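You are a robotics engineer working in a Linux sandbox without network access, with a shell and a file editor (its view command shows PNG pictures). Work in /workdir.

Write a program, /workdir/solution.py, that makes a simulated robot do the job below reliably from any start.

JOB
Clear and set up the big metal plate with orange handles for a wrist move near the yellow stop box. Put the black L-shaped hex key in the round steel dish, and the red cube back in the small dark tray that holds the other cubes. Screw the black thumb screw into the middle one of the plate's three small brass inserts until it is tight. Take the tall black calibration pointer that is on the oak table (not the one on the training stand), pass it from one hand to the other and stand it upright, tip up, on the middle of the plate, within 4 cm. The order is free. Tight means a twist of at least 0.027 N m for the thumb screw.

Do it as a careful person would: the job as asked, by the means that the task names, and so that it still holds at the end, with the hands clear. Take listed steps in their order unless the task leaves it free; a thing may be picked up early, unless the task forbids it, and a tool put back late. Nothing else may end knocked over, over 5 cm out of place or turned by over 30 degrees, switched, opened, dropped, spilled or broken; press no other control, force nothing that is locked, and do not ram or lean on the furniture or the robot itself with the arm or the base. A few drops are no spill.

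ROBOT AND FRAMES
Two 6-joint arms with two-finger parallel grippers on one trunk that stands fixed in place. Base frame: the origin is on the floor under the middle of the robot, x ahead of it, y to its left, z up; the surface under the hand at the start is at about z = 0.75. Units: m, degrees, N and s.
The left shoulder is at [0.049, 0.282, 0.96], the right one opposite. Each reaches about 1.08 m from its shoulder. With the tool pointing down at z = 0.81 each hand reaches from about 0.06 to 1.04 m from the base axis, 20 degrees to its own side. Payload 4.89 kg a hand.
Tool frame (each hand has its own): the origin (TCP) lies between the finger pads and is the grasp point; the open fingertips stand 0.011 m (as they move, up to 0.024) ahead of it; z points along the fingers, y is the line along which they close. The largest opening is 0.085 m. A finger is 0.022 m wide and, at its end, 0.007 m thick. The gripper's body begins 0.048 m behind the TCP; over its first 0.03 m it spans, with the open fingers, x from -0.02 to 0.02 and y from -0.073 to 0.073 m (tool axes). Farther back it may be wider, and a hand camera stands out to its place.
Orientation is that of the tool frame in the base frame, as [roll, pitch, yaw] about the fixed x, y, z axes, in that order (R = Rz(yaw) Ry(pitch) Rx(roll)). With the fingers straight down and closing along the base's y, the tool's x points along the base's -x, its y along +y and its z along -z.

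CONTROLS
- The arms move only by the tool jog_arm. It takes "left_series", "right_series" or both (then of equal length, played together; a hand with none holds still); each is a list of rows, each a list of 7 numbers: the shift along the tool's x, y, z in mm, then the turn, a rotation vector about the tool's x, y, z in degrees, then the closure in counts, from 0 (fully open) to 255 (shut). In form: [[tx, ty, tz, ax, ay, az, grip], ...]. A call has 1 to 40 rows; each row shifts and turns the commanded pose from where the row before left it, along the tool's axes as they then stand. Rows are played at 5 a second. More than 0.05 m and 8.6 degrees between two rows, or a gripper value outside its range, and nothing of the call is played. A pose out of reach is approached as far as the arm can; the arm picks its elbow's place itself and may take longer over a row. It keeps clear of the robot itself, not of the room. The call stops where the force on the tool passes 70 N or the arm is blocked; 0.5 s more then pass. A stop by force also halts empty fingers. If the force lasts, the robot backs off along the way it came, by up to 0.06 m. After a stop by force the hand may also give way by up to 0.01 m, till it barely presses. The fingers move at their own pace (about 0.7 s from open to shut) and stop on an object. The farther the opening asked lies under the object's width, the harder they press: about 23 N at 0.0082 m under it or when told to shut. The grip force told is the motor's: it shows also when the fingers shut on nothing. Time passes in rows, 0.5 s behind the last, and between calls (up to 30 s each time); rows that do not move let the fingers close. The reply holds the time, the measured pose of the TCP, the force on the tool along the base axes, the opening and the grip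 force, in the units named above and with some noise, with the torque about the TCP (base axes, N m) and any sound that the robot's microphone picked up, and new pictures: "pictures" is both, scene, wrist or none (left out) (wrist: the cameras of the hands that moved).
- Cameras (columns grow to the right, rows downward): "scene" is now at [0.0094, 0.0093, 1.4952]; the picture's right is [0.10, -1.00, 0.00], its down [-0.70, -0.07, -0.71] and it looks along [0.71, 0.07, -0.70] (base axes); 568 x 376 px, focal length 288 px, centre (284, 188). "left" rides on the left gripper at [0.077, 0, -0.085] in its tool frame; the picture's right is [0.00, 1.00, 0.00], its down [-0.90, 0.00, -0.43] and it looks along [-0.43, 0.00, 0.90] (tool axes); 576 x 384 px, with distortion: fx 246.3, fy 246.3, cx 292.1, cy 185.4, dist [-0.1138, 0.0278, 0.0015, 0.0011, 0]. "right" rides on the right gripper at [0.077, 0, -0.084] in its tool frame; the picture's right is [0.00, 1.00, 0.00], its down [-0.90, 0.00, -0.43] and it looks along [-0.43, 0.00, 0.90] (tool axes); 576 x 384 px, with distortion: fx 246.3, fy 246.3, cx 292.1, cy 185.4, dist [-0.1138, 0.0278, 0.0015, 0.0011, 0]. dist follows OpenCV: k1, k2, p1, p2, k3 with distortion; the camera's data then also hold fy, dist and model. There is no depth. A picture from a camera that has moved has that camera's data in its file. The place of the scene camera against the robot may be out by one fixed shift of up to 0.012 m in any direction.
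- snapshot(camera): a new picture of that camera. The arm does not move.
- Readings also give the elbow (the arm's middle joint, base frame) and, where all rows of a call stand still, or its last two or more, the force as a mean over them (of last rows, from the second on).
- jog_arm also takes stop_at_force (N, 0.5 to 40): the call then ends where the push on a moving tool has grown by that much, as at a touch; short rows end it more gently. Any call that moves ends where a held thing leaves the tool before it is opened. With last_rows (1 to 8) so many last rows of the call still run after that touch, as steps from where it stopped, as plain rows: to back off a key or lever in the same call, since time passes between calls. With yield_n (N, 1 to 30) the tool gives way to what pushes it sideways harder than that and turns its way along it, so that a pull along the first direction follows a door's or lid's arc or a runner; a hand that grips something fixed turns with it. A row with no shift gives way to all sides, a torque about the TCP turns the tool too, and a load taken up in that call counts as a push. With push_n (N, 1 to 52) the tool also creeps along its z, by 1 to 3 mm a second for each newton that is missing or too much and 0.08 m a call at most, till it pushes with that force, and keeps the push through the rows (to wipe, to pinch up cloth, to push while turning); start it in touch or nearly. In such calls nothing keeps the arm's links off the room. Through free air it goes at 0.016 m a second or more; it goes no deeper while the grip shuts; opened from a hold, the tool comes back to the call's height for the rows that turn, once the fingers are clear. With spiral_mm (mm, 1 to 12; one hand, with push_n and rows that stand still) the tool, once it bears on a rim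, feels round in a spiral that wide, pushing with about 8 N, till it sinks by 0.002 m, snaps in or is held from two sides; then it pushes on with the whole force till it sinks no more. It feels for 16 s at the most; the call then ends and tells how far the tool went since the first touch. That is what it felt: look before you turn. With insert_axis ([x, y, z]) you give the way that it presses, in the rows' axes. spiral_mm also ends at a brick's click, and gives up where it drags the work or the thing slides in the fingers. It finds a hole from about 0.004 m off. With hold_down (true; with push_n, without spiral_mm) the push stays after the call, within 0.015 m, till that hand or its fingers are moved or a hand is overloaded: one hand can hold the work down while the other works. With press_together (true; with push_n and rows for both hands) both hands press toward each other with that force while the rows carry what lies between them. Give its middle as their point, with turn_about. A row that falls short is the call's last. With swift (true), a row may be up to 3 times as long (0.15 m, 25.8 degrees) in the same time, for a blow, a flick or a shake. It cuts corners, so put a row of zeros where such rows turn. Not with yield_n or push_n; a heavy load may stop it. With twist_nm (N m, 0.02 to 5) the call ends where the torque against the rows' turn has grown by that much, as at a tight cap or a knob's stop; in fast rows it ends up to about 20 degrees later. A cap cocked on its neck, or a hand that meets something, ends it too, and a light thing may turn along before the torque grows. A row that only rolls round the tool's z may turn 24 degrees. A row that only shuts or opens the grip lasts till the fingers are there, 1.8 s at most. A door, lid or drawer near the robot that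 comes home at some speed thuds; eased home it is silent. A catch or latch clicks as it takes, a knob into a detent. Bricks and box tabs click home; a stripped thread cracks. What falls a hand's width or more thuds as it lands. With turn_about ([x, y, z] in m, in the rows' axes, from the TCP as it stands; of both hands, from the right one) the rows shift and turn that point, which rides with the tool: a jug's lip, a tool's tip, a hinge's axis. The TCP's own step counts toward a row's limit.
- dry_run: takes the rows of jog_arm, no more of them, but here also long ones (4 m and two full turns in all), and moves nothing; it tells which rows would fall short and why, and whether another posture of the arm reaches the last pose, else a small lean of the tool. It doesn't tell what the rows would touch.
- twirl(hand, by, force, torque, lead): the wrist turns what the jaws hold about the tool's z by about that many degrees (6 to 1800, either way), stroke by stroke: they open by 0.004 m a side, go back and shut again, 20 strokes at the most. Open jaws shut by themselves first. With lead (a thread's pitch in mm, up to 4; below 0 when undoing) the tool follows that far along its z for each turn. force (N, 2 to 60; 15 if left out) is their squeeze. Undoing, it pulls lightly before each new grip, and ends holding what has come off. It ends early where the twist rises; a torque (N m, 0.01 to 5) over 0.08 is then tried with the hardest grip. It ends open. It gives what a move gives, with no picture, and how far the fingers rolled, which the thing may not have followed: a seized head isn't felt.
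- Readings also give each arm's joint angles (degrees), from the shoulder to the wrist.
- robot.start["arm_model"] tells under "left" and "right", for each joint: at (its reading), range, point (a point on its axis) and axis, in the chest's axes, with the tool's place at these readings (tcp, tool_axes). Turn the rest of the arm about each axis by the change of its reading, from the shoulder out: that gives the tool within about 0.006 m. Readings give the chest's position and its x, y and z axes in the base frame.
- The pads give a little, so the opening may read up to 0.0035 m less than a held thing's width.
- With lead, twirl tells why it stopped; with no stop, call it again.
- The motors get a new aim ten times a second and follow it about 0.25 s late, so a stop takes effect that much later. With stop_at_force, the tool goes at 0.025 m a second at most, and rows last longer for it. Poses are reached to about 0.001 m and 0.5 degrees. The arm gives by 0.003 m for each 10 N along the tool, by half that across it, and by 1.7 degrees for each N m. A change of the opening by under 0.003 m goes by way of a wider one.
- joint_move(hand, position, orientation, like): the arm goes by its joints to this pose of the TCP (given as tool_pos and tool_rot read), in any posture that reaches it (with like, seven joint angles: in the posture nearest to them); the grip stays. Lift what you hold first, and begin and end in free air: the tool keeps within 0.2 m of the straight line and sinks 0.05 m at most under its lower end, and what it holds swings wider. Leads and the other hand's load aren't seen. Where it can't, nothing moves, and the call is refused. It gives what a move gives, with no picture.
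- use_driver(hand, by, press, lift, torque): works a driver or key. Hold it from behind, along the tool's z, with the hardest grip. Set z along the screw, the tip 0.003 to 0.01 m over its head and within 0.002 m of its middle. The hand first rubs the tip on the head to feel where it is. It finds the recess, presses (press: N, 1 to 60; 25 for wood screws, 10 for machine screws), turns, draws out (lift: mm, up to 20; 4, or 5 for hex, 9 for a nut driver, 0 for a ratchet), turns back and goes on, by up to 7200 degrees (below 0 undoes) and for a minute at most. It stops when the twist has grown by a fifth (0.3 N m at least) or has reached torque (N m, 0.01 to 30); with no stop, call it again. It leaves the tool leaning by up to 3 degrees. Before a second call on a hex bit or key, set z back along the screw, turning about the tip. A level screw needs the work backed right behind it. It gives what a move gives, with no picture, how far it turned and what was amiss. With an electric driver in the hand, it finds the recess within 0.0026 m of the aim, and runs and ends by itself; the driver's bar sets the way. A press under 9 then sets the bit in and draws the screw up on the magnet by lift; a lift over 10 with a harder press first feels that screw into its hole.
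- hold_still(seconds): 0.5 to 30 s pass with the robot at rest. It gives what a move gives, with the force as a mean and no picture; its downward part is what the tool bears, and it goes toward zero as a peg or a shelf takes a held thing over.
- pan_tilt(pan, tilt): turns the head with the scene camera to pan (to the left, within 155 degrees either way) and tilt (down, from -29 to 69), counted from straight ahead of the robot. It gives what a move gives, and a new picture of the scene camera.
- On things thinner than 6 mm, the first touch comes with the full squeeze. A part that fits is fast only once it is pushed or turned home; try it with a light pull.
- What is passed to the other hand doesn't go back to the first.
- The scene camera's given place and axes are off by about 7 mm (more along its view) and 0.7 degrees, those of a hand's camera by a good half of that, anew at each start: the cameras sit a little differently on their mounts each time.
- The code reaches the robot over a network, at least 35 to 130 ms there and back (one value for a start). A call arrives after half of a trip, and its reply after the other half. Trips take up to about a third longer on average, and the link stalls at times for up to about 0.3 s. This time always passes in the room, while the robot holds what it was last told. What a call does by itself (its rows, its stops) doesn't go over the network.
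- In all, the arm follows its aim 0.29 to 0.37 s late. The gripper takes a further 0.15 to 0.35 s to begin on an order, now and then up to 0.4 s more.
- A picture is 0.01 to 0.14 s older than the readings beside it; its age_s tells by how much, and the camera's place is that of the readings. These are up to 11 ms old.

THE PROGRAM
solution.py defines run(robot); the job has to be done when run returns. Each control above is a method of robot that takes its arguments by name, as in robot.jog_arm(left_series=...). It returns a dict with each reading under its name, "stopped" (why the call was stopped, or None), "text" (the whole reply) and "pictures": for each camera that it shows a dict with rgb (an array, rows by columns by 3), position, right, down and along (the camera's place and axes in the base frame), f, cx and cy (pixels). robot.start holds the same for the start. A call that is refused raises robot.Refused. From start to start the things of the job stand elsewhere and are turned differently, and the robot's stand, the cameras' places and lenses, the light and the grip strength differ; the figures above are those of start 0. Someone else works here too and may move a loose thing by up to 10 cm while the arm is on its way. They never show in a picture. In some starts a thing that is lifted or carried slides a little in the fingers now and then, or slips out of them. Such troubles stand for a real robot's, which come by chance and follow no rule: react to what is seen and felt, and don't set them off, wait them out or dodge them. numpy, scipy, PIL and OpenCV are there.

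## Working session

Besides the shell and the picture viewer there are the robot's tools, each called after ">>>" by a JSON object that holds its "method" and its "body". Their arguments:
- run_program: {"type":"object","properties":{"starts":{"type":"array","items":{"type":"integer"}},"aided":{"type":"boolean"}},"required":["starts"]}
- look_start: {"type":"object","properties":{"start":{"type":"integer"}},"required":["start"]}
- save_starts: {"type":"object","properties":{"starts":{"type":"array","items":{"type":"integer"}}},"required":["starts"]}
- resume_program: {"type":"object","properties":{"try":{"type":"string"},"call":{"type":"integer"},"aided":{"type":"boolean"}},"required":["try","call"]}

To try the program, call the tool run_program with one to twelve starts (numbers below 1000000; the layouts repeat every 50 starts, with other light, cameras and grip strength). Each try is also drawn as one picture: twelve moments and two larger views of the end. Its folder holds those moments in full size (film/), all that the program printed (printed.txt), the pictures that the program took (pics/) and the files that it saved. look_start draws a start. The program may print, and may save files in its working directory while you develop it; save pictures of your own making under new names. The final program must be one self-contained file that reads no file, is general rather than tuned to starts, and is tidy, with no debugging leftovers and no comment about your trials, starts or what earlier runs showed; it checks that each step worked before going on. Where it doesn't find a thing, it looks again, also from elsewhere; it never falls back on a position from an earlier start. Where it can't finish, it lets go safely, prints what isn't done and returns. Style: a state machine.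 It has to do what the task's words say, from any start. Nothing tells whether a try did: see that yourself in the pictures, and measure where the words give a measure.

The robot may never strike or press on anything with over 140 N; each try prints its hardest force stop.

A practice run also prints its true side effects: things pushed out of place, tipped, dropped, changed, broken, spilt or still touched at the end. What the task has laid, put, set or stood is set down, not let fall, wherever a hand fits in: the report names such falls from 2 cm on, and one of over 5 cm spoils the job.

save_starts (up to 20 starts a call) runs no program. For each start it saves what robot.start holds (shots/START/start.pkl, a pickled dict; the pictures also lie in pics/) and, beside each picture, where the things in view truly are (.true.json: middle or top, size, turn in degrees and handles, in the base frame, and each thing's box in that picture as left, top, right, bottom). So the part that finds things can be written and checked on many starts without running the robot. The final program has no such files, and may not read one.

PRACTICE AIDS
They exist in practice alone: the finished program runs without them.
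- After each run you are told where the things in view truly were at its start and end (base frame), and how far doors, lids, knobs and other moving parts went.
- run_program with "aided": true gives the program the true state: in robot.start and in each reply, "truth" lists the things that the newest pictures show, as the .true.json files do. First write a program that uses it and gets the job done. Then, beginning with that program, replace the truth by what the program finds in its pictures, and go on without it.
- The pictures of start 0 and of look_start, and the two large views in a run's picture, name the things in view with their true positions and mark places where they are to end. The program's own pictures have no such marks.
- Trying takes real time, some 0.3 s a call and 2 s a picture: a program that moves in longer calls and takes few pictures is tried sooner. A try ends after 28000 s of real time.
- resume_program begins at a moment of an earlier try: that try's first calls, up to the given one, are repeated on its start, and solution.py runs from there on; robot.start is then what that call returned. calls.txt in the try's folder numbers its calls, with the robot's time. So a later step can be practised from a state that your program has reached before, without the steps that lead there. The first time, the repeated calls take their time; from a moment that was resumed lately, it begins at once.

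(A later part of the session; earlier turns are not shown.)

>>> {"method": "run_program", "body": {"starts": [101,102,103,104,105,106,107,116,117,119], "aided": true}}

```text
start 101: the program ran to its end; ended at 763 s after 281 calls; force stops 0; side effects: none; picture: runs/022_start101/film.png
truly, at the start (base frame, m): hex key middle [0.87, -0.13, 0.784], turned -90.0 degrees; parts dish top [0.463, -0.125, 0.764], turned -84.0 degrees; red practice cube middle [0.85, 0.04, 0.797], turned -90.0 degrees; cube tray top [0.562, 0.235, 0.752], turned -90.0 degrees; calibration pointer middle [0.317, -0.061, 0.818], turned -116.0 degrees; fixture plate middle [0.907, 0.04, 0.785], turned -90.0 degrees; yellow box stop release knob middle [0.735, 0.247, 0.874], turned to -0.0 degrees (shut 0.0, open 40.0); blue practice cube middle [0.543, 0.235, 0.768], turned -90.0 degrees; black practice cube middle [0.581, 0.235, 0.768], turned -89.0 degrees; yellow practice cube middle [0.581, 0.273, 0.768], turned -91.0 degrees; green practice cube middle [0.543, 0.197, 0.768], turned -88.0 degrees; yellow stop box middle [0.735, 0.254, 0.823], turned -90.0 degrees; cube tray middle [0.562, 0.235, 0.758], turned -90.0 degrees; thumb screw middle [0.45, 0.07, 0.764], turned -90.0 degrees; steel parts dish middle [0.463, -0.125, 0.771], turned -84.0 degrees
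truly, at the end (base frame, m): hex key middle [0.461, -0.126, 0.766], turned -102.0 degrees; parts dish top [0.463, -0.125, 0.764], turned -84.0 degrees; red practice cube middle [0.579, 0.196, 0.768], turned -91.0 degrees; cube tray top [0.562, 0.235, 0.752], turned -90.0 degrees; calibration pointer middle [0.907, 0.04, 0.85], turned 109.0 degrees; fixture plate middle [0.907, 0.04, 0.785], turned -90.0 degrees; turntable power switch middle [0.352, -0.8, 0.823], turned to 0.0 degrees (shut 0.0, open 60.0); turntable mode switch middle [0.352, -0.855, 0.823], turned to 0.0 degrees (shut 0.0, open 60.0)
truly, parts that move: yellow box stop release knob turns from 0 (shut) to 40 (open) degrees: -0 at the start, -0 to -0 on the way, -0 at the end; yellow box stop button slides from 0 (shut) to 5 (open) mm: -0 at the start, -0 to -0 on the way, -0 at the end; mouse wheel turns from 0 (shut) to 360 (open) degrees: -0 at the start, -0 to -0 on the way, -0 at the end; turntable power switch turns from 0 (shut) to 60 (open) degrees: 0 at the start, 0 to 0 on the way, 0 at the end; turntable mode switch turns from 0 (shut) to 60 (open) degrees: 0 at the start, 0 to 0 on the way, 0 at the end
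PICK: the hex key is no longer where it was
All done.

start 102: the program ran to its end; ended at 771 s after 287 calls; force stops 0; side effects: none; picture: runs/022_start102/film.png
truly, at the start (base frame, m): hex key middle [0.92, -0.08, 0.784], turned -90.0 degrees; parts dish top [0.579, -0.323, 0.764], turned 34.0 degrees; red practice cube middle [0.9, 0.09, 0.797], turned -90.0 degrees; cube tray top [0.612, 0.285, 0.752], turned -90.0 degrees; calibration pointer middle [0.476, -0.007, 0.818], turned 24.0 degrees; fixture plate middle [0.957, 0.09, 0.785], turned -90.0 degrees; green practice cube middle [0.593, 0.247, 0.768], turned -88.0 degrees; blue practice cube middle [0.593, 0.285, 0.768], turned -90.0 degrees; thumb screw middle [0.5, 0.12, 0.764], turned -90.0 degrees; black practice cube middle [0.631, 0.285, 0.768], turned -89.0 degrees; cube tray middle [0.612, 0.285, 0.758], turned -90.0 degrees; yellow practice cube middle [0.631, 0.323, 0.768], turned -91.0 degrees; yellow box stop release knob middle [0.785, 0.296, 0.874], turned to -0.0 degrees (shut 0.0, open 40.0); steel parts dish middle [0.579, -0.323, 0.771], turned 34.0 degrees; yellow stop box middle [0.785, 0.304, 0.823], turned -90.0 degrees
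truly, at the end (base frame, m): hex key middle [0.578, -0.324, 0.766], turned -123.0 degrees; parts dish top [0.579, -0.323, 0.764], turned 34.0 degrees; red practice cube middle [0.629, 0.245, 0.768], turned -91.0 degrees; cube tray top [0.612, 0.285, 0.752], turned -90.0 degrees; middle threaded brass insert middle [0.779, 0.027, 0.778], turned -90.0 degrees; calibration pointer middle [0.958, 0.09, 0.85], turned 70.0 degrees; fixture plate middle [0.957, 0.09, 0.785], turned -90.0 degrees; turntable power switch middle [0.402, -0.75, 0.823], turned to 0.0 degrees (shut 0.0, open 60.0); turntable mode switch middle [0.402, -0.805, 0.823], turned to 0.0 degrees (shut 0.0, open 60.0); steel parts dish middle [0.579, -0.323, 0.771], turned 34.0 degrees; turntable speed switch middle [0.402, -0.86, 0.823], turned to 0.0 degrees (shut 0.0, open 60.0)
truly, parts that move: yellow box stop release knob turns from 0 (shut) to 40 (open) degrees: -0 at the start, -0 to -0 on the way, -0 at the end; turntable power switch turns from 0 (shut) to 60 (open) degrees: 0 at the start, 0 to 0 on the way, 0 at the end; turntable mode switch turns from 0 (shut) to 60 (open) degrees: 0 at the start, 0 to 0 on the way, 0 at the end; yellow box stop button slides from 0 (shut) to 5 (open) mm: -0 at the start, -0 to -0 on the way, -0 at the end; turntable disc turns from 0 (shut) to 360 (open) degrees: 0 at the start, 0 to 0 on the way, 0 at the end; turntable speed switch turns from 0 (shut) to 60 (open) degrees: 0 at the start, 0 to 0 on the way, 0 at the end; mouse wheel turns from 0 (shut) to 360 (open) degrees: -0 at the start, -0 to -0 on the way, -0 at the end
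All done.

start 103: the program ran to its end; ended at 795 s after 284 calls; force stops 0; side effects: none; picture: runs/022_start103/film.png
truly, at the start (base frame, m): hex key middle [0.87, -0.13, 0.784], turned -90.0 degrees; parts dish top [0.495, -0.263, 0.764], turned -34.0 degrees; red practice cube middle [0.85, 0.04, 0.797], turned -90.0 degrees; cube tray top [0.562, 0.235, 0.752], turned -90.0 degrees; calibration pointer middle [0.355, -0.032, 0.818], turned -41.0 degrees; fixture plate middle [0.907, 0.04, 0.785], turned -90.0 degrees; steel parts dish middle [0.495, -0.263, 0.771], turned -34.0 degrees; yellow box stop release knob middle [0.735, 0.247, 0.874], turned to -0.0 degrees (shut 0.0, open 40.0); green practice cube middle [0.543, 0.197, 0.768], turned -88.0 degrees; blue practice cube middle [0.543, 0.235, 0.768], turned -90.0 degrees; black practice cube middle [0.581, 0.235, 0.768], turned -89.0 degrees; yellow practice cube middle [0.581, 0.273, 0.768], turned -91.0 degrees; cube tray middle [0.562, 0.235, 0.758], turned -90.0 degrees; yellow stop box middle [0.735, 0.254, 0.823], turned -90.0 degrees; thumb screw middle [0.45, 0.07, 0.764], turned -90.0 degrees
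truly, at the end (base frame, m): hex key middle [0.492, -0.264, 0.766], turned -118.0 degrees; parts dish top [0.495, -0.263, 0.764], turned -34.0 degrees; red practice cube middle [0.58, 0.196, 0.768], turned -91.0 degrees; cube tray top [0.562, 0.235, 0.752], turned -90.0 degrees; calibration pointer middle [0.907, 0.04, 0.85], turned 60.0 degrees; fixture plate middle [0.907, 0.04, 0.785], turned -90.0 degrees; turntable power switch middle [0.352, -0.8, 0.823], turned to 0.0 degrees (shut 0.0, open 60.0); steel parts dish middle [0.495, -0.263, 0.771], turned -34.0 degrees; turntable mode switch middle [0.352, -0.855, 0.823], turned to 0.0 degrees (shut 0.0, open 60.0)
truly, parts that move: yellow box stop release knob turns from 0 (shut) to 40 (open) degrees: -0 at the start, -0 to -0 on the way, -0 at the end; turntable power switch turns from 0 (shut) to 60 (open) degrees: 0 at the start, 0 to 0 on the way, 0 at the end; turntable mode switch turns from 0 (shut) to 60 (open) degrees: 0 at the start, 0 to 0 on the way, 0 at the end; yellow box stop button slides from 0 (shut) to 5 (open) mm: -0 at the start, -0 to -0 on the way, -0 at the end; mouse wheel turns from 0 (shut) to 360 (open) degrees: -0 at the start, -0 to -0 on the way, -0 at the end
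PLACE: the hex key slipped out of the right hand
All done.

start 104: the program ran to its end; ended at 734 s after 248 calls; force stops 0; side effects: none; picture: runs/022_start104/film.png
truly, at the start (base frame, m): hex key middle [0.82, -0.18, 0.784], turned -90.0 degrees; parts dish top [0.343, -0.368, 0.764], turned -25.0 degrees; red practice cube middle [0.8, -0.01, 0.797], turned -90.0 degrees; cube tray top [0.512, 0.185, 0.752], turned -90.0 degrees; calibration pointer middle [0.454, -0.148, 0.818], turned 32.0 degrees; fixture plate middle [0.857, -0.01, 0.785], turned -90.0 degrees; yellow box stop release knob middle [0.685, 0.197, 0.874], turned to -0.0 degrees (shut 0.0, open 40.0); yellow stop box middle [0.685, 0.204, 0.823], turned -90.0 degrees; yellow practice cube middle [0.531, 0.223, 0.768], turned -91.0 degrees; black practice cube middle [0.531, 0.185, 0.768], turned -89.0 degrees; blue practice cube middle [0.493, 0.185, 0.768], turned -90.0 degrees; cube tray middle [0.512, 0.185, 0.758], turned -90.0 degrees; green practice cube middle [0.493, 0.147, 0.768], turned -88.0 degrees; steel parts dish middle [0.343, -0.368, 0.771], turned -25.0 degrees; thumb screw middle [0.4, 0.02, 0.764], turned -90.0 degrees
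truly, at the end (base frame, m): hex key middle [0.344, -0.366, 0.766], turned 123.0 degrees; parts dish top [0.343, -0.368, 0.764], turned -25.0 degrees; red practice cube middle [0.53, 0.146, 0.768], turned -90.0 degrees; cube tray top [0.512, 0.185, 0.752], turned -90.0 degrees; calibration pointer middle [0.857, -0.01, 0.85], turned -102.0 degrees; fixture plate middle [0.857, -0.01, 0.785], turned -90.0 degrees; steel parts dish middle [0.343, -0.368, 0.771], turned -25.0 degrees; turntable power switch middle [0.302, -0.85, 0.823], turned to 0.0 degrees (shut 0.0, open 60.0)
truly, parts that move: yellow box stop release knob turns from 0 (shut) to 40 (open) degrees: -0 at the start, -0 to -0 on the way, -0 at the end; turntable power switch turns from 0 (shut) to 60 (open) degrees: 0 at the start, 0 to 0 on the way, 0 at the end; yellow box stop button slides from 0 (shut) to 5 (open) mm: -0 at the start, -0 to -0 on the way, -0 at the end; mouse wheel turns from 0 (shut) to 360 (open) degrees: -0 at the start, -0 to -0 on the way, -0 at the end
All done.

start 105: the program ran to its end; ended at 781 s after 272 calls; force stops 0; side effects: none; picture: runs/022_start105/film.png
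truly, at the start (base frame, m): hex key middle [0.92, -0.08, 0.784], turned -90.0 degrees; parts dish top [0.376, -0.129, 0.764], turned -46.0 degrees; red practice cube middle [0.9, 0.09, 0.797], turned -90.0 degrees; cube tray top [0.612, 0.285, 0.752], turned -90.0 degrees; calibration pointer middle [0.52, 0.188, 0.818], turned 87.0 degrees; fixture plate middle [0.957, 0.09, 0.785], turned -90.0 degrees; yellow box stop release knob middle [0.785, 0.296, 0.874], turned to -0.0 degrees (shut 0.0, open 40.0); blue practice cube middle [0.593, 0.285, 0.768], turned -90.0 degrees; green practice cube middle [0.593, 0.247, 0.768], turned -88.0 degrees; steel parts dish middle [0.376, -0.129, 0.771], turned -46.0 degrees; black practice cube middle [0.631, 0.285, 0.768], turned -89.0 degrees; yellow practice cube middle [0.631, 0.323, 0.768], turned -91.0 degrees; cube tray middle [0.612, 0.285, 0.758], turned -90.0 degrees; yellow stop box middle [0.785, 0.304, 0.823], turned -90.0 degrees; thumb screw middle [0.5, 0.12, 0.764], turned -90.0 degrees
truly, at the end (base frame, m): hex key middle [0.374, -0.13, 0.766], turned -81.0 degrees; parts dish top [0.376, -0.129, 0.764], turned -46.0 degrees; red practice cube middle [0.595, 0.323, 0.768], turned -91.0 degrees; cube tray top [0.612, 0.285, 0.752], turned -90.0 degrees; calibration pointer middle [0.957, 0.089, 0.85], turned 152.0 degrees; fixture plate middle [0.957, 0.09, 0.785], turned -90.0 degrees; turntable power switch middle [0.402, -0.75, 0.823], turned to 0.0 degrees (shut 0.0, open 60.0); turntable mode switch middle [0.402, -0.805, 0.823], turned to 0.0 degrees (shut 0.0, open 60.0); turntable speed switch middle [0.402, -0.86, 0.823], turned to 0.0 degrees (shut 0.0, open 60.0)
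truly, parts that move: yellow box stop release knob turns from 0 (shut) to 40 (open) degrees: -0 at the start, -0 to -0 on the way, -0 at the end; turntable power switch turns from 0 (shut) to 60 (open) degrees: 0 at the start, 0 to 0 on the way, 0 at the end; turntable mode switch turns from 0 (shut) to 60 (open) degrees: 0 at the start, 0 to 0 on the way, 0 at the end; turntable speed switch turns from 0 (shut) to 60 (open) degrees: 0 at the start, 0 to 0 on the way, 0 at the end; yellow box stop button slides from 0 (shut) to 5 (open) mm: -0 at the start, -0 to -0 on the way, -0 at the end
All done.

start 106: the program ran to its end; ended at 708 s after 251 calls; force stops 0; side effects: none; picture: runs/022_start106/film.png
truly, at the start (base frame, m): hex key middle [0.92, -0.18, 0.784], turned -90.0 degrees; parts dish top [0.403, -0.347, 0.764], turned 61.0 degrees; red practice cube middle [0.9, -0.01, 0.797], turned -90.0 degrees; cube tray top [0.612, 0.185, 0.752], turned -90.0 degrees; calibration pointer middle [0.397, 0.02, 0.818], turned -124.0 degrees; fixture plate middle [0.957, -0.01, 0.785], turned -90.0 degrees; green practice cube middle [0.593, 0.147, 0.768], turned -88.0 degrees; yellow box stop release knob middle [0.785, 0.197, 0.874], turned to -0.0 degrees (shut 0.0, open 40.0); blue practice cube middle [0.593, 0.185, 0.768], turned -90.0 degrees; black practice cube middle [0.631, 0.185, 0.768], turned -89.0 degrees; thumb screw middle [0.5, 0.02, 0.764], turned -90.0 degrees; yellow practice cube middle [0.631, 0.223, 0.768], turned -91.0 degrees; steel parts dish middle [0.403, -0.347, 0.771], turned 61.0 degrees; cube tray middle [0.612, 0.185, 0.758], turned -90.0 degrees; yellow stop box middle [0.785, 0.204, 0.823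], turned -90.0 degrees
truly, at the end (base frame, m): hex key middle [0.401, -0.347, 0.766], turned -120.0 degrees; parts dish top [0.403, -0.347, 0.764], turned 62.0 degrees; red practice cube middle [0.63, 0.146, 0.768], turned -89.0 degrees; cube tray top [0.612, 0.185, 0.752], turned -90.0 degrees; calibration pointer middle [0.956, -0.01, 0.85], turned 129.0 degrees; fixture plate middle [0.957, -0.01, 0.785], turned -90.0 degrees; steel parts dish middle [0.403, -0.347, 0.771], turned 62.0 degrees; turntable power switch middle [0.402, -0.85, 0.823], turned to 0.0 degrees (shut 0.0, open 60.0)
truly, parts that move: yellow box stop release knob turns from 0 (shut) to 40 (open) degrees: -0 at the start, -0 to -0 on the way, -0 at the end; yellow box stop button slides from 0 (shut) to 5 (open) mm: -0 at the start, -0 to -0 on the way, -0 at the end; mouse wheel turns from 0 (shut) to 360 (open) degrees: -0 at the start, -0 to -0 on the way, -0 at the end; turntable power switch turns from 0 (shut) to 60 (open) degrees: 0 at the start, 0 to 0 on the way, 0 at the end
All done.

start 107: the program ran to its end; ended at 708 s after 263 calls; force stops 0; side effects: none; picture: runs/022_start107/film.png
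truly, at the start (base frame, m): hex key middle [0.87, -0.18, 0.784], turned -90.0 degrees; parts dish top [0.386, -0.352, 0.764], turned -4.0 degrees; red practice cube middle [0.85, -0.01, 0.797], turned -90.0 degrees; cube tray top [0.562, 0.185, 0.752], turned -90.0 degrees; calibration pointer middle [0.332, -0.068, 0.818], turned -130.0 degrees; fixture plate middle [0.907, -0.01, 0.785], turned -90.0 degrees; yellow box stop release knob middle [0.735, 0.197, 0.874], turned to -0.0 degrees (shut 0.0, open 40.0); steel parts dish middle [0.386, -0.352, 0.771], turned -4.0 degrees; yellow stop box middle [0.735, 0.204, 0.823], turned -90.0 degrees; yellow practice cube middle [0.581, 0.223, 0.768], turned -91.0 degrees; black practice cube middle [0.581, 0.185, 0.768], turned -89.0 degrees; blue practice cube middle [0.543, 0.185, 0.768], turned -90.0 degrees; green practice cube middle [0.543, 0.147, 0.768], turned -88.0 degrees; cube tray middle [0.562, 0.185, 0.758], turned -90.0 degrees; thumb screw middle [0.45, 0.02, 0.764], turned -90.0 degrees
truly, at the end (base frame, m): hex key middle [0.383, -0.352, 0.766], turned -120.0 degrees; parts dish top [0.386, -0.352, 0.764], turned -3.0 degrees; red practice cube middle [0.579, 0.146, 0.768], turned -91.0 degrees; cube tray top [0.562, 0.185, 0.752], turned -90.0 degrees; calibration pointer middle [0.907, -0.012, 0.85], turned 151.0 degrees; fixture plate middle [0.907, -0.01, 0.785], turned -90.0 degrees; steel parts dish middle [0.386, -0.352, 0.771], turned -3.0 degrees; turntable power switch middle [0.352, -0.85, 0.823], turned to 0.0 degrees (shut 0.0, open 60.0)
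truly, parts that move: yellow box stop release knob turns from 0 (shut) to 40 (open) degrees: -0 at the start, -0 to -0 on the way, -0 at the end; turntable power switch turns from 0 (shut) to 60 (open) degrees: 0 at the start, 0 to 0 on the way, 0 at the end; yellow box stop button slides from 0 (shut) to 5 (open) mm: -0 at the start, -0 to -0 on the way, -0 at the end; mouse wheel turns from 0 (shut) to 360 (open) degrees: -0 at the start, -0 to -0 on the way, -0 at the end
All done.

start 116: the program ran to its end; ended at 744 s after 260 calls; force stops 0; side effects: none; picture: runs/022_start116/film.png
truly, at the start (base frame, m): hex key middle [0.92, -0.18, 0.784], turned -90.0 degrees; parts dish top [0.522, -0.473, 0.764], turned 12.0 degrees; red practice cube middle [0.9, -0.01, 0.797], turned -90.0 degrees; cube tray top [0.612, 0.185, 0.752], turned -90.0 degrees; calibration pointer middle [0.404, -0.011, 0.818], turned -129.0 degrees; fixture plate middle [0.957, -0.01, 0.785], turned -90.0 degrees; steel parts dish middle [0.522, -0.473, 0.771], turned 12.0 degrees; yellow box stop release knob middle [0.785, 0.196, 0.874], turned to -0.0 degrees (shut 0.0, open 40.0); blue practice cube middle [0.593, 0.185, 0.768], turned -90.0 degrees; yellow practice cube middle [0.631, 0.223, 0.768], turned -91.0 degrees; green practice cube middle [0.593, 0.147, 0.768], turned -88.0 degrees; black practice cube middle [0.631, 0.185, 0.768], turned -89.0 degrees; cube tray middle [0.612, 0.185, 0.758], turned -90.0 degrees; yellow stop box middle [0.785, 0.204, 0.823], turned -90.0 degrees; thumb screw middle [0.5, 0.02, 0.764], turned -90.0 degrees
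truly, at the end (base frame, m): hex key middle [0.521, -0.475, 0.766], turned -61.0 degrees; parts dish top [0.522, -0.473, 0.764], turned 12.0 degrees; red practice cube middle [0.629, 0.146, 0.768], turned -90.0 degrees; cube tray top [0.612, 0.185, 0.752], turned -90.0 degrees; calibration pointer middle [0.958, -0.011, 0.85], turned -129.0 degrees; fixture plate middle [0.957, -0.01, 0.785], turned -90.0 degrees; steel parts dish middle [0.522, -0.473, 0.771], turned 12.0 degrees; turntable power switch middle [0.402, -0.85, 0.823], turned to 0.0 degrees (shut 0.0, open 60.0)
truly, parts that move: yellow box stop release knob turns from 0 (shut) to 40 (open) degrees: -0 at the start, -0 to -0 on the way, -0 at the end; yellow box stop button slides from 0 (shut) to 5 (open) mm: -0 at the start, -0 to -0 on the way, -0 at the end; mouse wheel turns from 0 (shut) to 360 (open) degrees: -0 at the start, -0 to -0 on the way, -0 at the end; turntable mode switch turns from 0 (shut) to 60 (open) degrees: 0 at the start, 0 to 0 on the way, 0 at the end; turntable power switch turns from 0 (shut) to 60 (open) degrees: 0 at the start, 0 to 0 on the way, 0 at the end
All done.

start 117: the program ran to its end; ended at 777 s after 282 calls; force stops 0; side effects: none; picture: runs/022_start117/film.png
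truly, at the start (base frame, m): hex key middle [0.87, -0.13, 0.784], turned -90.0 degrees; parts dish top [0.358, -0.059, 0.764], turned -28.0 degrees; red practice cube middle [0.85, 0.04, 0.797], turned -90.0 degrees; cube tray top [0.562, 0.235, 0.752], turned -90.0 degrees; middle threaded brass insert middle [0.729, -0.023, 0.778], turned -90.0 degrees; calibration pointer middle [0.432, 0.157, 0.818], turned 78.0 degrees; fixture plate middle [0.907, 0.04, 0.785], turned -90.0 degrees; yellow box stop release knob middle [0.735, 0.247, 0.874], turned to -0.0 degrees (shut 0.0, open 40.0); yellow stop box middle [0.735, 0.254, 0.823], turned -90.0 degrees; yellow practice cube middle [0.581, 0.273, 0.768], turned -91.0 degrees; black practice cube middle [0.581, 0.235, 0.768], turned -89.0 degrees; blue practice cube middle [0.543, 0.235, 0.768], turned -90.0 degrees; cube tray middle [0.562, 0.235, 0.758], turned -90.0 degrees; green practice cube middle [0.543, 0.197, 0.768], turned -88.0 degrees
truly, at the end (base frame, m): hex key middle [0.355, -0.059, 0.766], turned -119.0 degrees; parts dish top [0.358, -0.059, 0.764], turned -28.0 degrees; red practice cube middle [0.58, 0.195, 0.768], turned -91.0 degrees; cube tray top [0.562, 0.235, 0.752], turned -90.0 degrees; calibration pointer middle [0.908, 0.039, 0.85], turned 81.0 degrees; fixture plate middle [0.907, 0.04, 0.785], turned -90.0 degrees; turntable power switch middle [0.352, -0.8, 0.823], turned to 0.0 degrees (shut 0.0, open 60.0); turntable mode switch middle [0.352, -0.855, 0.823], turned to 0.0 degrees (shut 0.0, open 60.0)
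truly, parts that move: yellow box stop release knob turns from 0 (shut) to 40 (open) degrees: -0 at the start, -0 to -0 on the way, -0 at the end; turntable power switch turns from 0 (shut) to 60 (open) degrees: 0 at the start, 0 to 0 on the way, 0 at the end; yellow box stop button slides from 0 (shut) to 5 (open) mm: -0 at the start, -0 to -0 on the way, -0 at the end; mouse wheel turns from 0 (shut) to 360 (open) degrees: -0 at the start, -0 to -0 on the way, -0 at the end; turntable mode switch turns from 0 (shut) to 60 (open) degrees: 0 at the start, 0 to 0 on the way, 0 at the end
All done.

start 119: the program ran to its end; ended at 748 s after 262 calls; force stops 0; side effects: none; picture: runs/022_start119/film.png
truly, at the start (base frame, m): hex key middle [0.92, -0.13, 0.784], turned -90.0 degrees; parts dish top [0.511, -0.373, 0.764], turned 118.0 degrees; red practice cube middle [0.9, 0.04, 0.797], turned -90.0 degrees; cube tray top [0.612, 0.235, 0.752], turned -90.0 degrees; calibration pointer middle [0.41, -0.193, 0.818], turned 31.0 degrees; fixture plate middle [0.957, 0.04, 0.785], turned -90.0 degrees; yellow box stop release knob middle [0.785, 0.246, 0.874], turned to -0.0 degrees (shut 0.0, open 40.0); green practice cube middle [0.593, 0.197, 0.768], turned -88.0 degrees; blue practice cube middle [0.593, 0.235, 0.768], turned -90.0 degrees; black practice cube middle [0.631, 0.235, 0.768], turned -89.0 degrees; yellow practice cube middle [0.631, 0.273, 0.768], turned -91.0 degrees; cube tray middle [0.612, 0.235, 0.758], turned -90.0 degrees; thumb screw middle [0.5, 0.07, 0.764], turned -90.0 degrees; yellow stop box middle [0.785, 0.254, 0.823], turned -90.0 degrees; steel parts dish middle [0.511, -0.373, 0.771], turned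 118.0 degrees
truly, at the end (base frame, m): hex key middle [0.509, -0.374, 0.766], turned -117.0 degrees; parts dish top [0.511, -0.373, 0.764], turned 118.0 degrees; red practice cube middle [0.629, 0.196, 0.768], turned -91.0 degrees; cube tray top [0.612, 0.235, 0.752], turned -90.0 degrees; middle threaded brass insert middle [0.779, -0.023, 0.778], turned -90.0 degrees; calibration pointer middle [0.959, 0.039, 0.85], turned -60.0 degrees; fixture plate middle [0.957, 0.04, 0.785], turned -90.0 degrees; steel parts dish middle [0.511, -0.373, 0.771], turned 118.0 degrees; turntable power switch middle [0.402, -0.8, 0.823], turned to 0.0 degrees (shut 0.0, open 60.0); turntable mode switch middle [0.402, -0.855, 0.823], turned to 0.0 degrees (shut 0.0, open 60.0)
truly, parts that move: yellow box stop release knob turns from 0 (shut) to 40 (open) degrees: -0 at the start, -0 to -0 on the way, -0 at the end; yellow box stop button slides from 0 (shut) to 5 (open) mm: -0 at the start, -0 to -0 on the way, -0 at the end; turntable power switch turns from 0 (shut) to 60 (open) degrees: 0 at the start, 0 to 0 on the way, 0 at the end; mouse wheel turns from 0 (shut) to 360 (open) degrees: -0 at the start, -0 to -0 on the way, -0 at the end; turntable mode switch turns from 0 (shut) to 60 (open) degrees: 0 at the start, 0 to 0 on the way, 0 at the end
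All done.
```

```bash
cd /workdir && grep -l ERROR runs/022_*/log.txt runs/021_*/log.txt; ls runs/022_start102 runs/022_start102/film; cat dev/harness.py | head -130
```

```text
runs/022_start102:
calls.txt
film
film.png
log.pkl
log.txt
pics
printed.txt
solution.py

runs/022_start102/film:
00_0s.png
01_20s.png
02_59s.png
03_88s.png
04_112s.png
05_151s.png
06_187s.png
07_262s.png
08_327s.png
09_403s.png
10_727s.png
11_771s.png
# ---- development harness
import pickle, time, traceback
OPTIONS = {}
NAMES={'plate':'fixture plate','dish':'steel parts dish','tray':'cube tray','hex key':'hex key','red cube':'red practice cube','thumb screw':'thumb screw','pointer':'calibration pointer'}
np.set_printoptions(precision=4,suppress=True,linewidth=200)
def run(robot):
    out=open('log.txt','w'); PICS=[]; G={'truth':[], 'state':'', 'job':None, 'dropped':{}}
    def log(*a):
        J=G['job']; t=J.link.readings.get('t',0) if J else 0
        print(f'{t:7.1f}',*a,file=out,flush=True)
    def true(thing):
        for t in G['truth']:
            if t['name']==NAMES[thing.name] and 'centre' in t: return np.array(t['centre'])
    def err(thing):
        c=true(thing)
        if c is None or thing.pose is None: return f'true {c}'
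        pts=np.vstack(thing.solid) if thing.name not in('plate','dish') else np.zeros((1,3))
        if thing.name=='tray': pts=thing.solid[0]
        e=carry(thing.pose,(pts.min(0)+pts.max(0))/2)
        return f'at {e} yaw {thing.yaw:.0f} {thing.stance}{" PROPPED"*thing.propped} err {((e-c)*1000).round(1)}'
    call=Link.call
    def logged_call(self,control,**a):
        r=call(self,control,**a)
        if r.get('pictures'):
            G['truth']=r.get('truth') or []
            for cam,c in r['pictures'].items():
                PICS.append((G['state'],cam,c,{k:v for k,v in r.items() if k!='pictures'}))
        side=a.get('hand') or ('left' if 'left_series' in a else 'right')
        rows=len(a.get(side+'_series',[])); opts={k:v for k,v in a.items() if 'series' not in k and k not in('pictures','insert_axis')}
        T=frame(r[side+'_tool_pos'],*r[side+'_tool_rot'][::-1])
        log('   ',control,side[0],rows,opts or '',tool_pose(T),'w',r[side+'_gripper_width'],'F',r[side+'_force'],('STOP '+str(r['stopped'])) if r.get('stopped') else '',f'pic#{len(PICS)-1}' if r.get('pictures') else '', ('SOUND '+str(r['sound'])) if r.get('sound') else '')
        if control=='twirl' or 'spiral_mm' in a or 'twist_nm' in a: log('      TEXT',[l for l in r['text'].split('\n') if not l.startswith(('left_','right_','chest','head','truth'))])
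        return r
    Link.call=logged_call
    def watch(name):
        f=getattr(Scene,name)
        def g(self,view,thing,*a,**k):
            t0=time.process_time(); r=f(self,view,thing,*a,**k); ok=r>FAINT; views=view if name=='spot' else [view]
            log(' ',name+(str(len(views)) if len(views)>1 else ''),thing.name,'OK' if ok else 'NO',f'{r if name=="spot" else SCORE[0]:.2f}',err(thing),f'pic#{len(PICS)-len(views)} cpu {time.process_time()-t0:.1f}')
            for e,view in zip(PICS[-len(views):],views): e[3].setdefault('fits',[]).append((thing.name,ok,None if thing.pose is None else thing.pose.copy(),thing.stance,view.pose.copy(),[np.array(c) for c in view.covers]))
            SCORE[0]=0
            return r
        setattr(Scene,name,g)
    SCORE=[0]; f0=fit
    def fit2(*a,**k):
        r=f0(*a,**k); SCORE[0]=max(SCORE[0],r[1]); return r
    globals()['fit']=fit2
    watch('spot'); watch('track')
    for st in State:
        n=st.name.lower()
        if hasattr(Job,n):
            def wrapstate(f,n=n):
                def g(self):
                    G['state']=n+' '+self.thing.name; log('STATE',n.upper(),self.thing.name)
                    try: return f(self)
                    except Setback as s: log('SETBACK',n,s); raise
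                    except Exception: log('ERROR',traceback.format_exc()); raise
                return g
            setattr(Job,n,wrapstate(getattr(Job,n)))
    def trace(cls,n):
        f=getattr(cls,n)
        def g(self,*a,**k):
            r=f(self,*a,**k); log(' ',n,'->',r); return r
        setattr(cls,n,g)
    for n in ('run_in','lower','comes_loose','tip_is_caught','resists_turning','knob_height'):
        if hasattr(Job,n): trace(Job,n)
    insp=Hand.inspect
    def insp2(self):
        SCORE[0]=0; r=insp(self); t=self.held; log('  inspect',t.name,f'{SCORE[0]:.2f}','held_at',self.held_at,'axis',t.pose[:3,2],err(t))
        PICS[-1][3].setdefault('fits',[]).append((t.name,True,t.pose.copy(),t.stance,self.tool@self.mount,[carry(self.tool,p) for p in finger_parts(self.reading('gripper_width'))+[PALM]])); SCORE[0]=0; return r
    Hand.inspect=insp2
    cal=Lookout.calibrate
    def cal2(self):
        cal(self); log('  calibrated: plate',self.scene.plate.position,heading(self.scene.plate.pose[:,0]),'insert',self.scene.insert,[t.get('top',t.get('centre')) for t in G['truth'] if 'middle threaded' in t['name']])
    Lookout.calibrate=cal2
    lh=Job.locate_home
    def lh2(self):
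        lh(self)
        if self.thing is self.scene.cube: log('  slots',[(round(float(c),2),s.tolist()) for c,s in self.slots])
    Job.locate_home=lh2
    travel=Hand.travel; RNG=np.random.default_rng(int(robot.start['pictures']['scene']['rgb'].sum())+OPTIONS.get('seed',0))
    def travel2(self,goal,*a,**k):
        t=self.held
        st=G['state'].split(' ')[0]
        if t and t.name in OPTIONS.get('drop',()) and st in ('place','seat','hand_over') and G['dropped'].get(t.name,0)<OPTIONS.get('times',2) and (st!='hand_over' or RNG.random()<.3):
            G['dropped'][t.name]=G['dropped'].get(t.name,0)+1; S=self.scene; goal=self.near(goal); mid=goal.copy()
            if t is S.key: mid=shifted(goal,RNG.uniform(.04,.095)*compass(RNG.uniform(0,360)))
            elif t is S.cube: mid[:2]=S.tray.position[:2]+RNG.uniform(-1,1,2)*[.045,.06]; mid[2]+=.01
            elif st=='hand_over': mid=self.pose+RNG.uniform(.3,1)*(goal-self.pose); mid[2]=max(self.pose[2],goal[2])
            else:
                edge=S.plate.position[0]-.249+RNG.uniform(-.04,.03 if t is S.pointer else .02); share=np.clip((edge-self.pose[0])/(goal[0]-self.pose[0]),.1,1)
                mid=self.pose+share*(goal-self.pose); mid[2]=max(self.pose[2],goal[2])
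            log('INDUCED DROP',t.name,mid); travel(self,mid,*a,**k)
            self.link.call('jog_arm',pictures='none',**{self.side+'_series':[[0]*6+[90]]*3}); self.link.call('jog_arm',pictures='none',**{self.side+'_series':[[0]*6+[255]]*5}); self.check_hold()
        return travel(self,goal,*a,**k)
    Hand.travel=travel2
    J=G['job']=Job(robot)
    if 'only' in OPTIONS:
        J.todo=[t for t in J.todo if t.name in OPTIONS['only']]; J.to_check=[t for t in J.to_check if t in J.todo]
    if OPTIONS.get('notwirl'):
        def tighten(self): self.todo.remove(self.thing); return State.CHOOSE
        Job.tighten=tighten
    try: J.run()
    except Exception:
        log(traceback.format_exc()); print(traceback.format_exc()[-600:])
    finally:
        log('END cpu',time.process_time())
        for e in PICS: e[2]['rgb']=cv2.imencode('.png',e[2]['rgb'])[1]
        pickle.dump(PICS,open('log.pkl','wb'))
```

View /workdir/runs/022_start102/film.png

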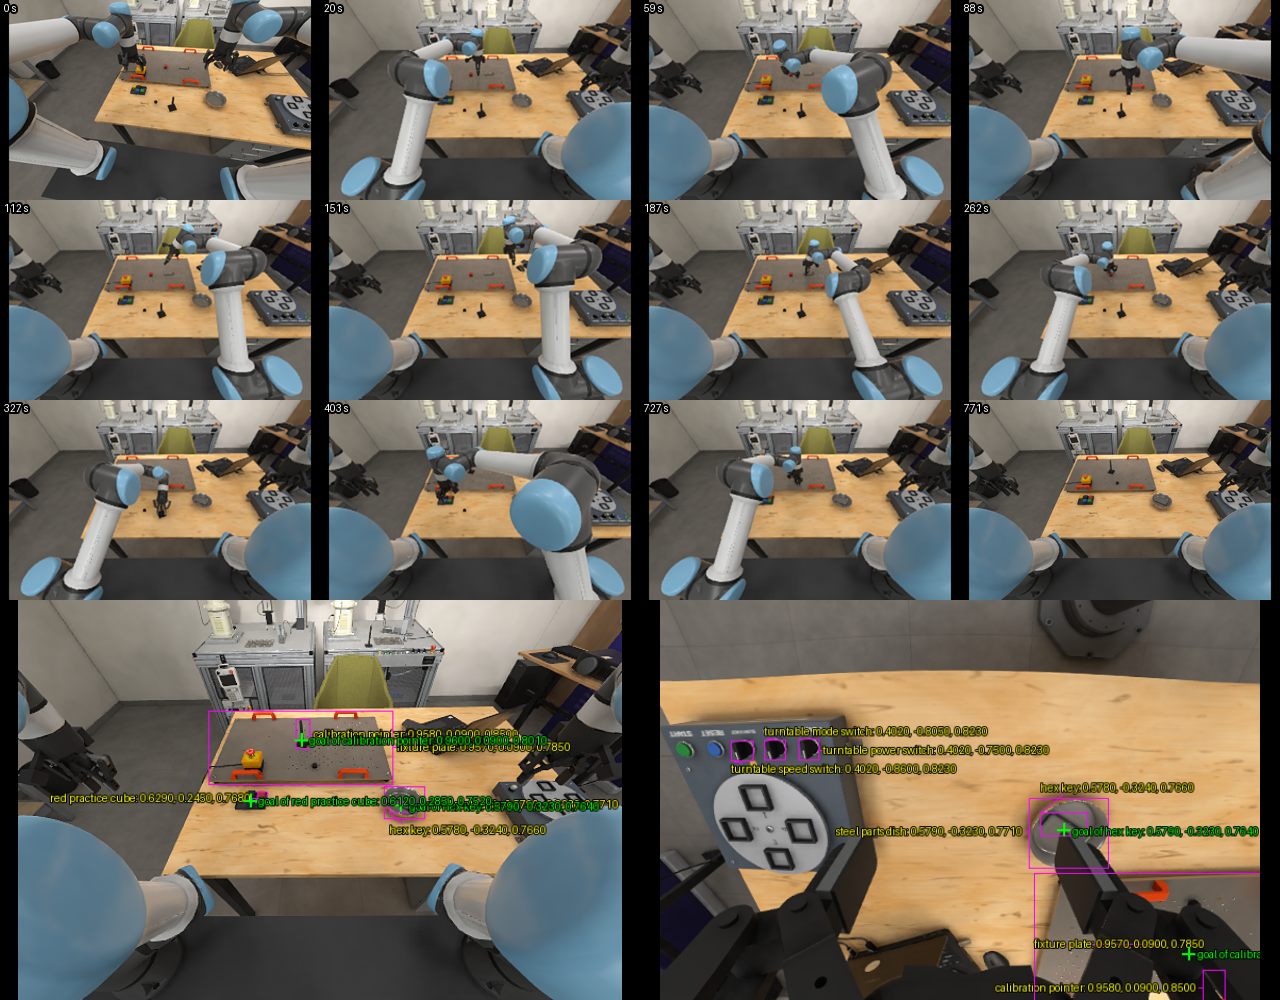

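```bash
cd /workdir && for r in runs/021_start100 runs/022_*; do echo "$r: $(grep -c SETBACK $r/log.txt) setbacks; $(grep -E 'resists_turning|knob_height|comes_loose|run_in' $r/log.txt | sed -E 's/^ *[0-9.]+ +//; s/ -> /=/' | cut -c1-24 | tr '\n' ' ')"; done; grep -h -E 'calibrated' runs/022_*/log.txt | cut -c1-170; grep -B3 -A3 resists_turning runs/022_start102/log.txt | cut -c1-330
```

```text
runs/021_start100: 0 setbacks; run_in=True run_in=True run_in=True comes_loose=False resists_turning=True knob_height=0.0223487495 
runs/022_start101: 1 setbacks; run_in=True run_in=True run_in=True comes_loose=False resists_turning=True knob_height=0.0223403697 
runs/022_start102: 0 setbacks; run_in=True run_in=True run_in=True comes_loose=False resists_turning=True knob_height=0.0223757047 
runs/022_start103: 1 setbacks; run_in=True run_in=True run_in=True comes_loose=False resists_turning=True knob_height=0.0226110201 
runs/022_start104: 0 setbacks; run_in=True run_in=True run_in=True comes_loose=False resists_turning=True knob_height=0.0224763918 
runs/022_start105: 0 setbacks; run_in=True run_in=True run_in=True comes_loose=False resists_turning=True knob_height=0.0221152713 
runs/022_start106: 0 setbacks; run_in=True run_in=True run_in=True comes_loose=False resists_turning=True knob_height=0.0220607407 
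runs/022_start107: 0 setbacks; run_in=True run_in=True run_in=True comes_loose=False resists_turning=True knob_height=0.0223923415 
runs/022_start116: 0 setbacks; run_in=True run_in=True run_in=True comes_loose=False resists_turning=True knob_height=0.0220662376 
runs/022_start117: 0 setbacks; run_in=True run_in=True run_in=True comes_loose=False resists_turning=True knob_height=0.0218504916 
runs/022_start119: 0 setbacks; run_in=True run_in=True run_in=True comes_loose=False resists_turning=True knob_height=0.0224597739 
   73.9   calibrated: plate [0.9066 0.0403 0.7499] 0.14583852888876989 insert [ 0.7288 -0.0232  0.7819] [[0.729, -0.023, 0.778]]
   76.4   calibrated: plate [0.9571 0.0894 0.7498] -0.14640675349725907 insert [0.7789 0.0269 0.7818] [[0.779, 0.027, 0.778]]
   77.7   calibrated: plate [0.9073 0.0387 0.7495] -0.36849095478384647 insert [ 0.7289 -0.0231  0.7815] [[0.729, -0.023, 0.778]]
   79.8   calibrated: plate [ 0.8568 -0.0102  0.7495] -0.012424324289569327 insert [ 0.6788 -0.0731  0.7815] [[0.679, -0.073, 0.778]]
   76.9   calibrated: plate [0.9571 0.0891 0.7498] -0.23535298815664912 insert [0.7788 0.0268 0.7818] [[0.779, 0.027, 0.778]]
   69.3   calibrated: plate [ 0.9567 -0.0101  0.7501] -0.0497126587596548 insert [ 0.7787 -0.073   0.7821] [[0.779, -0.073, 0.778]]
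   76.0   calibrated: plate [ 0.9072 -0.0109  0.75  ] -0.2981956446209002 insert [ 0.7288 -0.073   0.782 ] [[0.729, -0.073, 0.778]]
   79.7   calibrated: plate [ 0.9571 -0.0109  0.7498] -0.26067709087166147 insert [ 0.7789 -0.0731  0.7818] [[0.779, -0.073, 0.778]]
   78.6   calibrated: plate [0.9069 0.0393 0.7499] -0.15462012286401686 insert [ 0.7288 -0.0232  0.7819] [[0.729, -0.023, 0.778]]
   77.2   calibrated: plate [0.9571 0.0391 0.7497] -0.24654675139413554 insert [ 0.7788 -0.0232  0.7817] [[0.779, -0.023, 0.778]]
  726.0       TEXT ['t: 726.0', "left joints allow a turn about the tool's z of: [140.0, -200.0]", 'stopped in row 3 (left hand): the torque grew by the amount asked; the commanded pose is now the measured one']
  727.2     jog_arm l 1  [  0.7791   0.0268   0.8121 -47.2007   0.2   ] w 0.0399 F [-0.6, -0.1, 0.4]   
  728.3     jog_arm l 2  [  0.7791   0.0268   0.8121 -45.0007   0.2   ] w 0.0399 F [0.3, 0.2, 0.4]   
  728.3   resists_turning -> True
  729.3     jog_arm l 2  [  0.7781   0.0257   0.8417 -45.0003   0.2   ] w 0.0399 F [-0.2, 0.5, 0.0]   
  730.8     jog_arm l 1  [  0.7781   0.0257   0.8415 -45.0007   0.2   ] w 0.0 F [0.2, 0.0, -0.6]   
  734.7     jog_arm l 22 {'stop_at_force': 3} [  0.7786   0.0268   0.828  -45.0003   0.1   ] w 0.0 F [0.4, -0.7, 0.7] STOP stopped in row 17 (left hand): the force on the tool changed by as much as was asked; the commanded pose now lies on the row's line, as far along as the tool got  
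```

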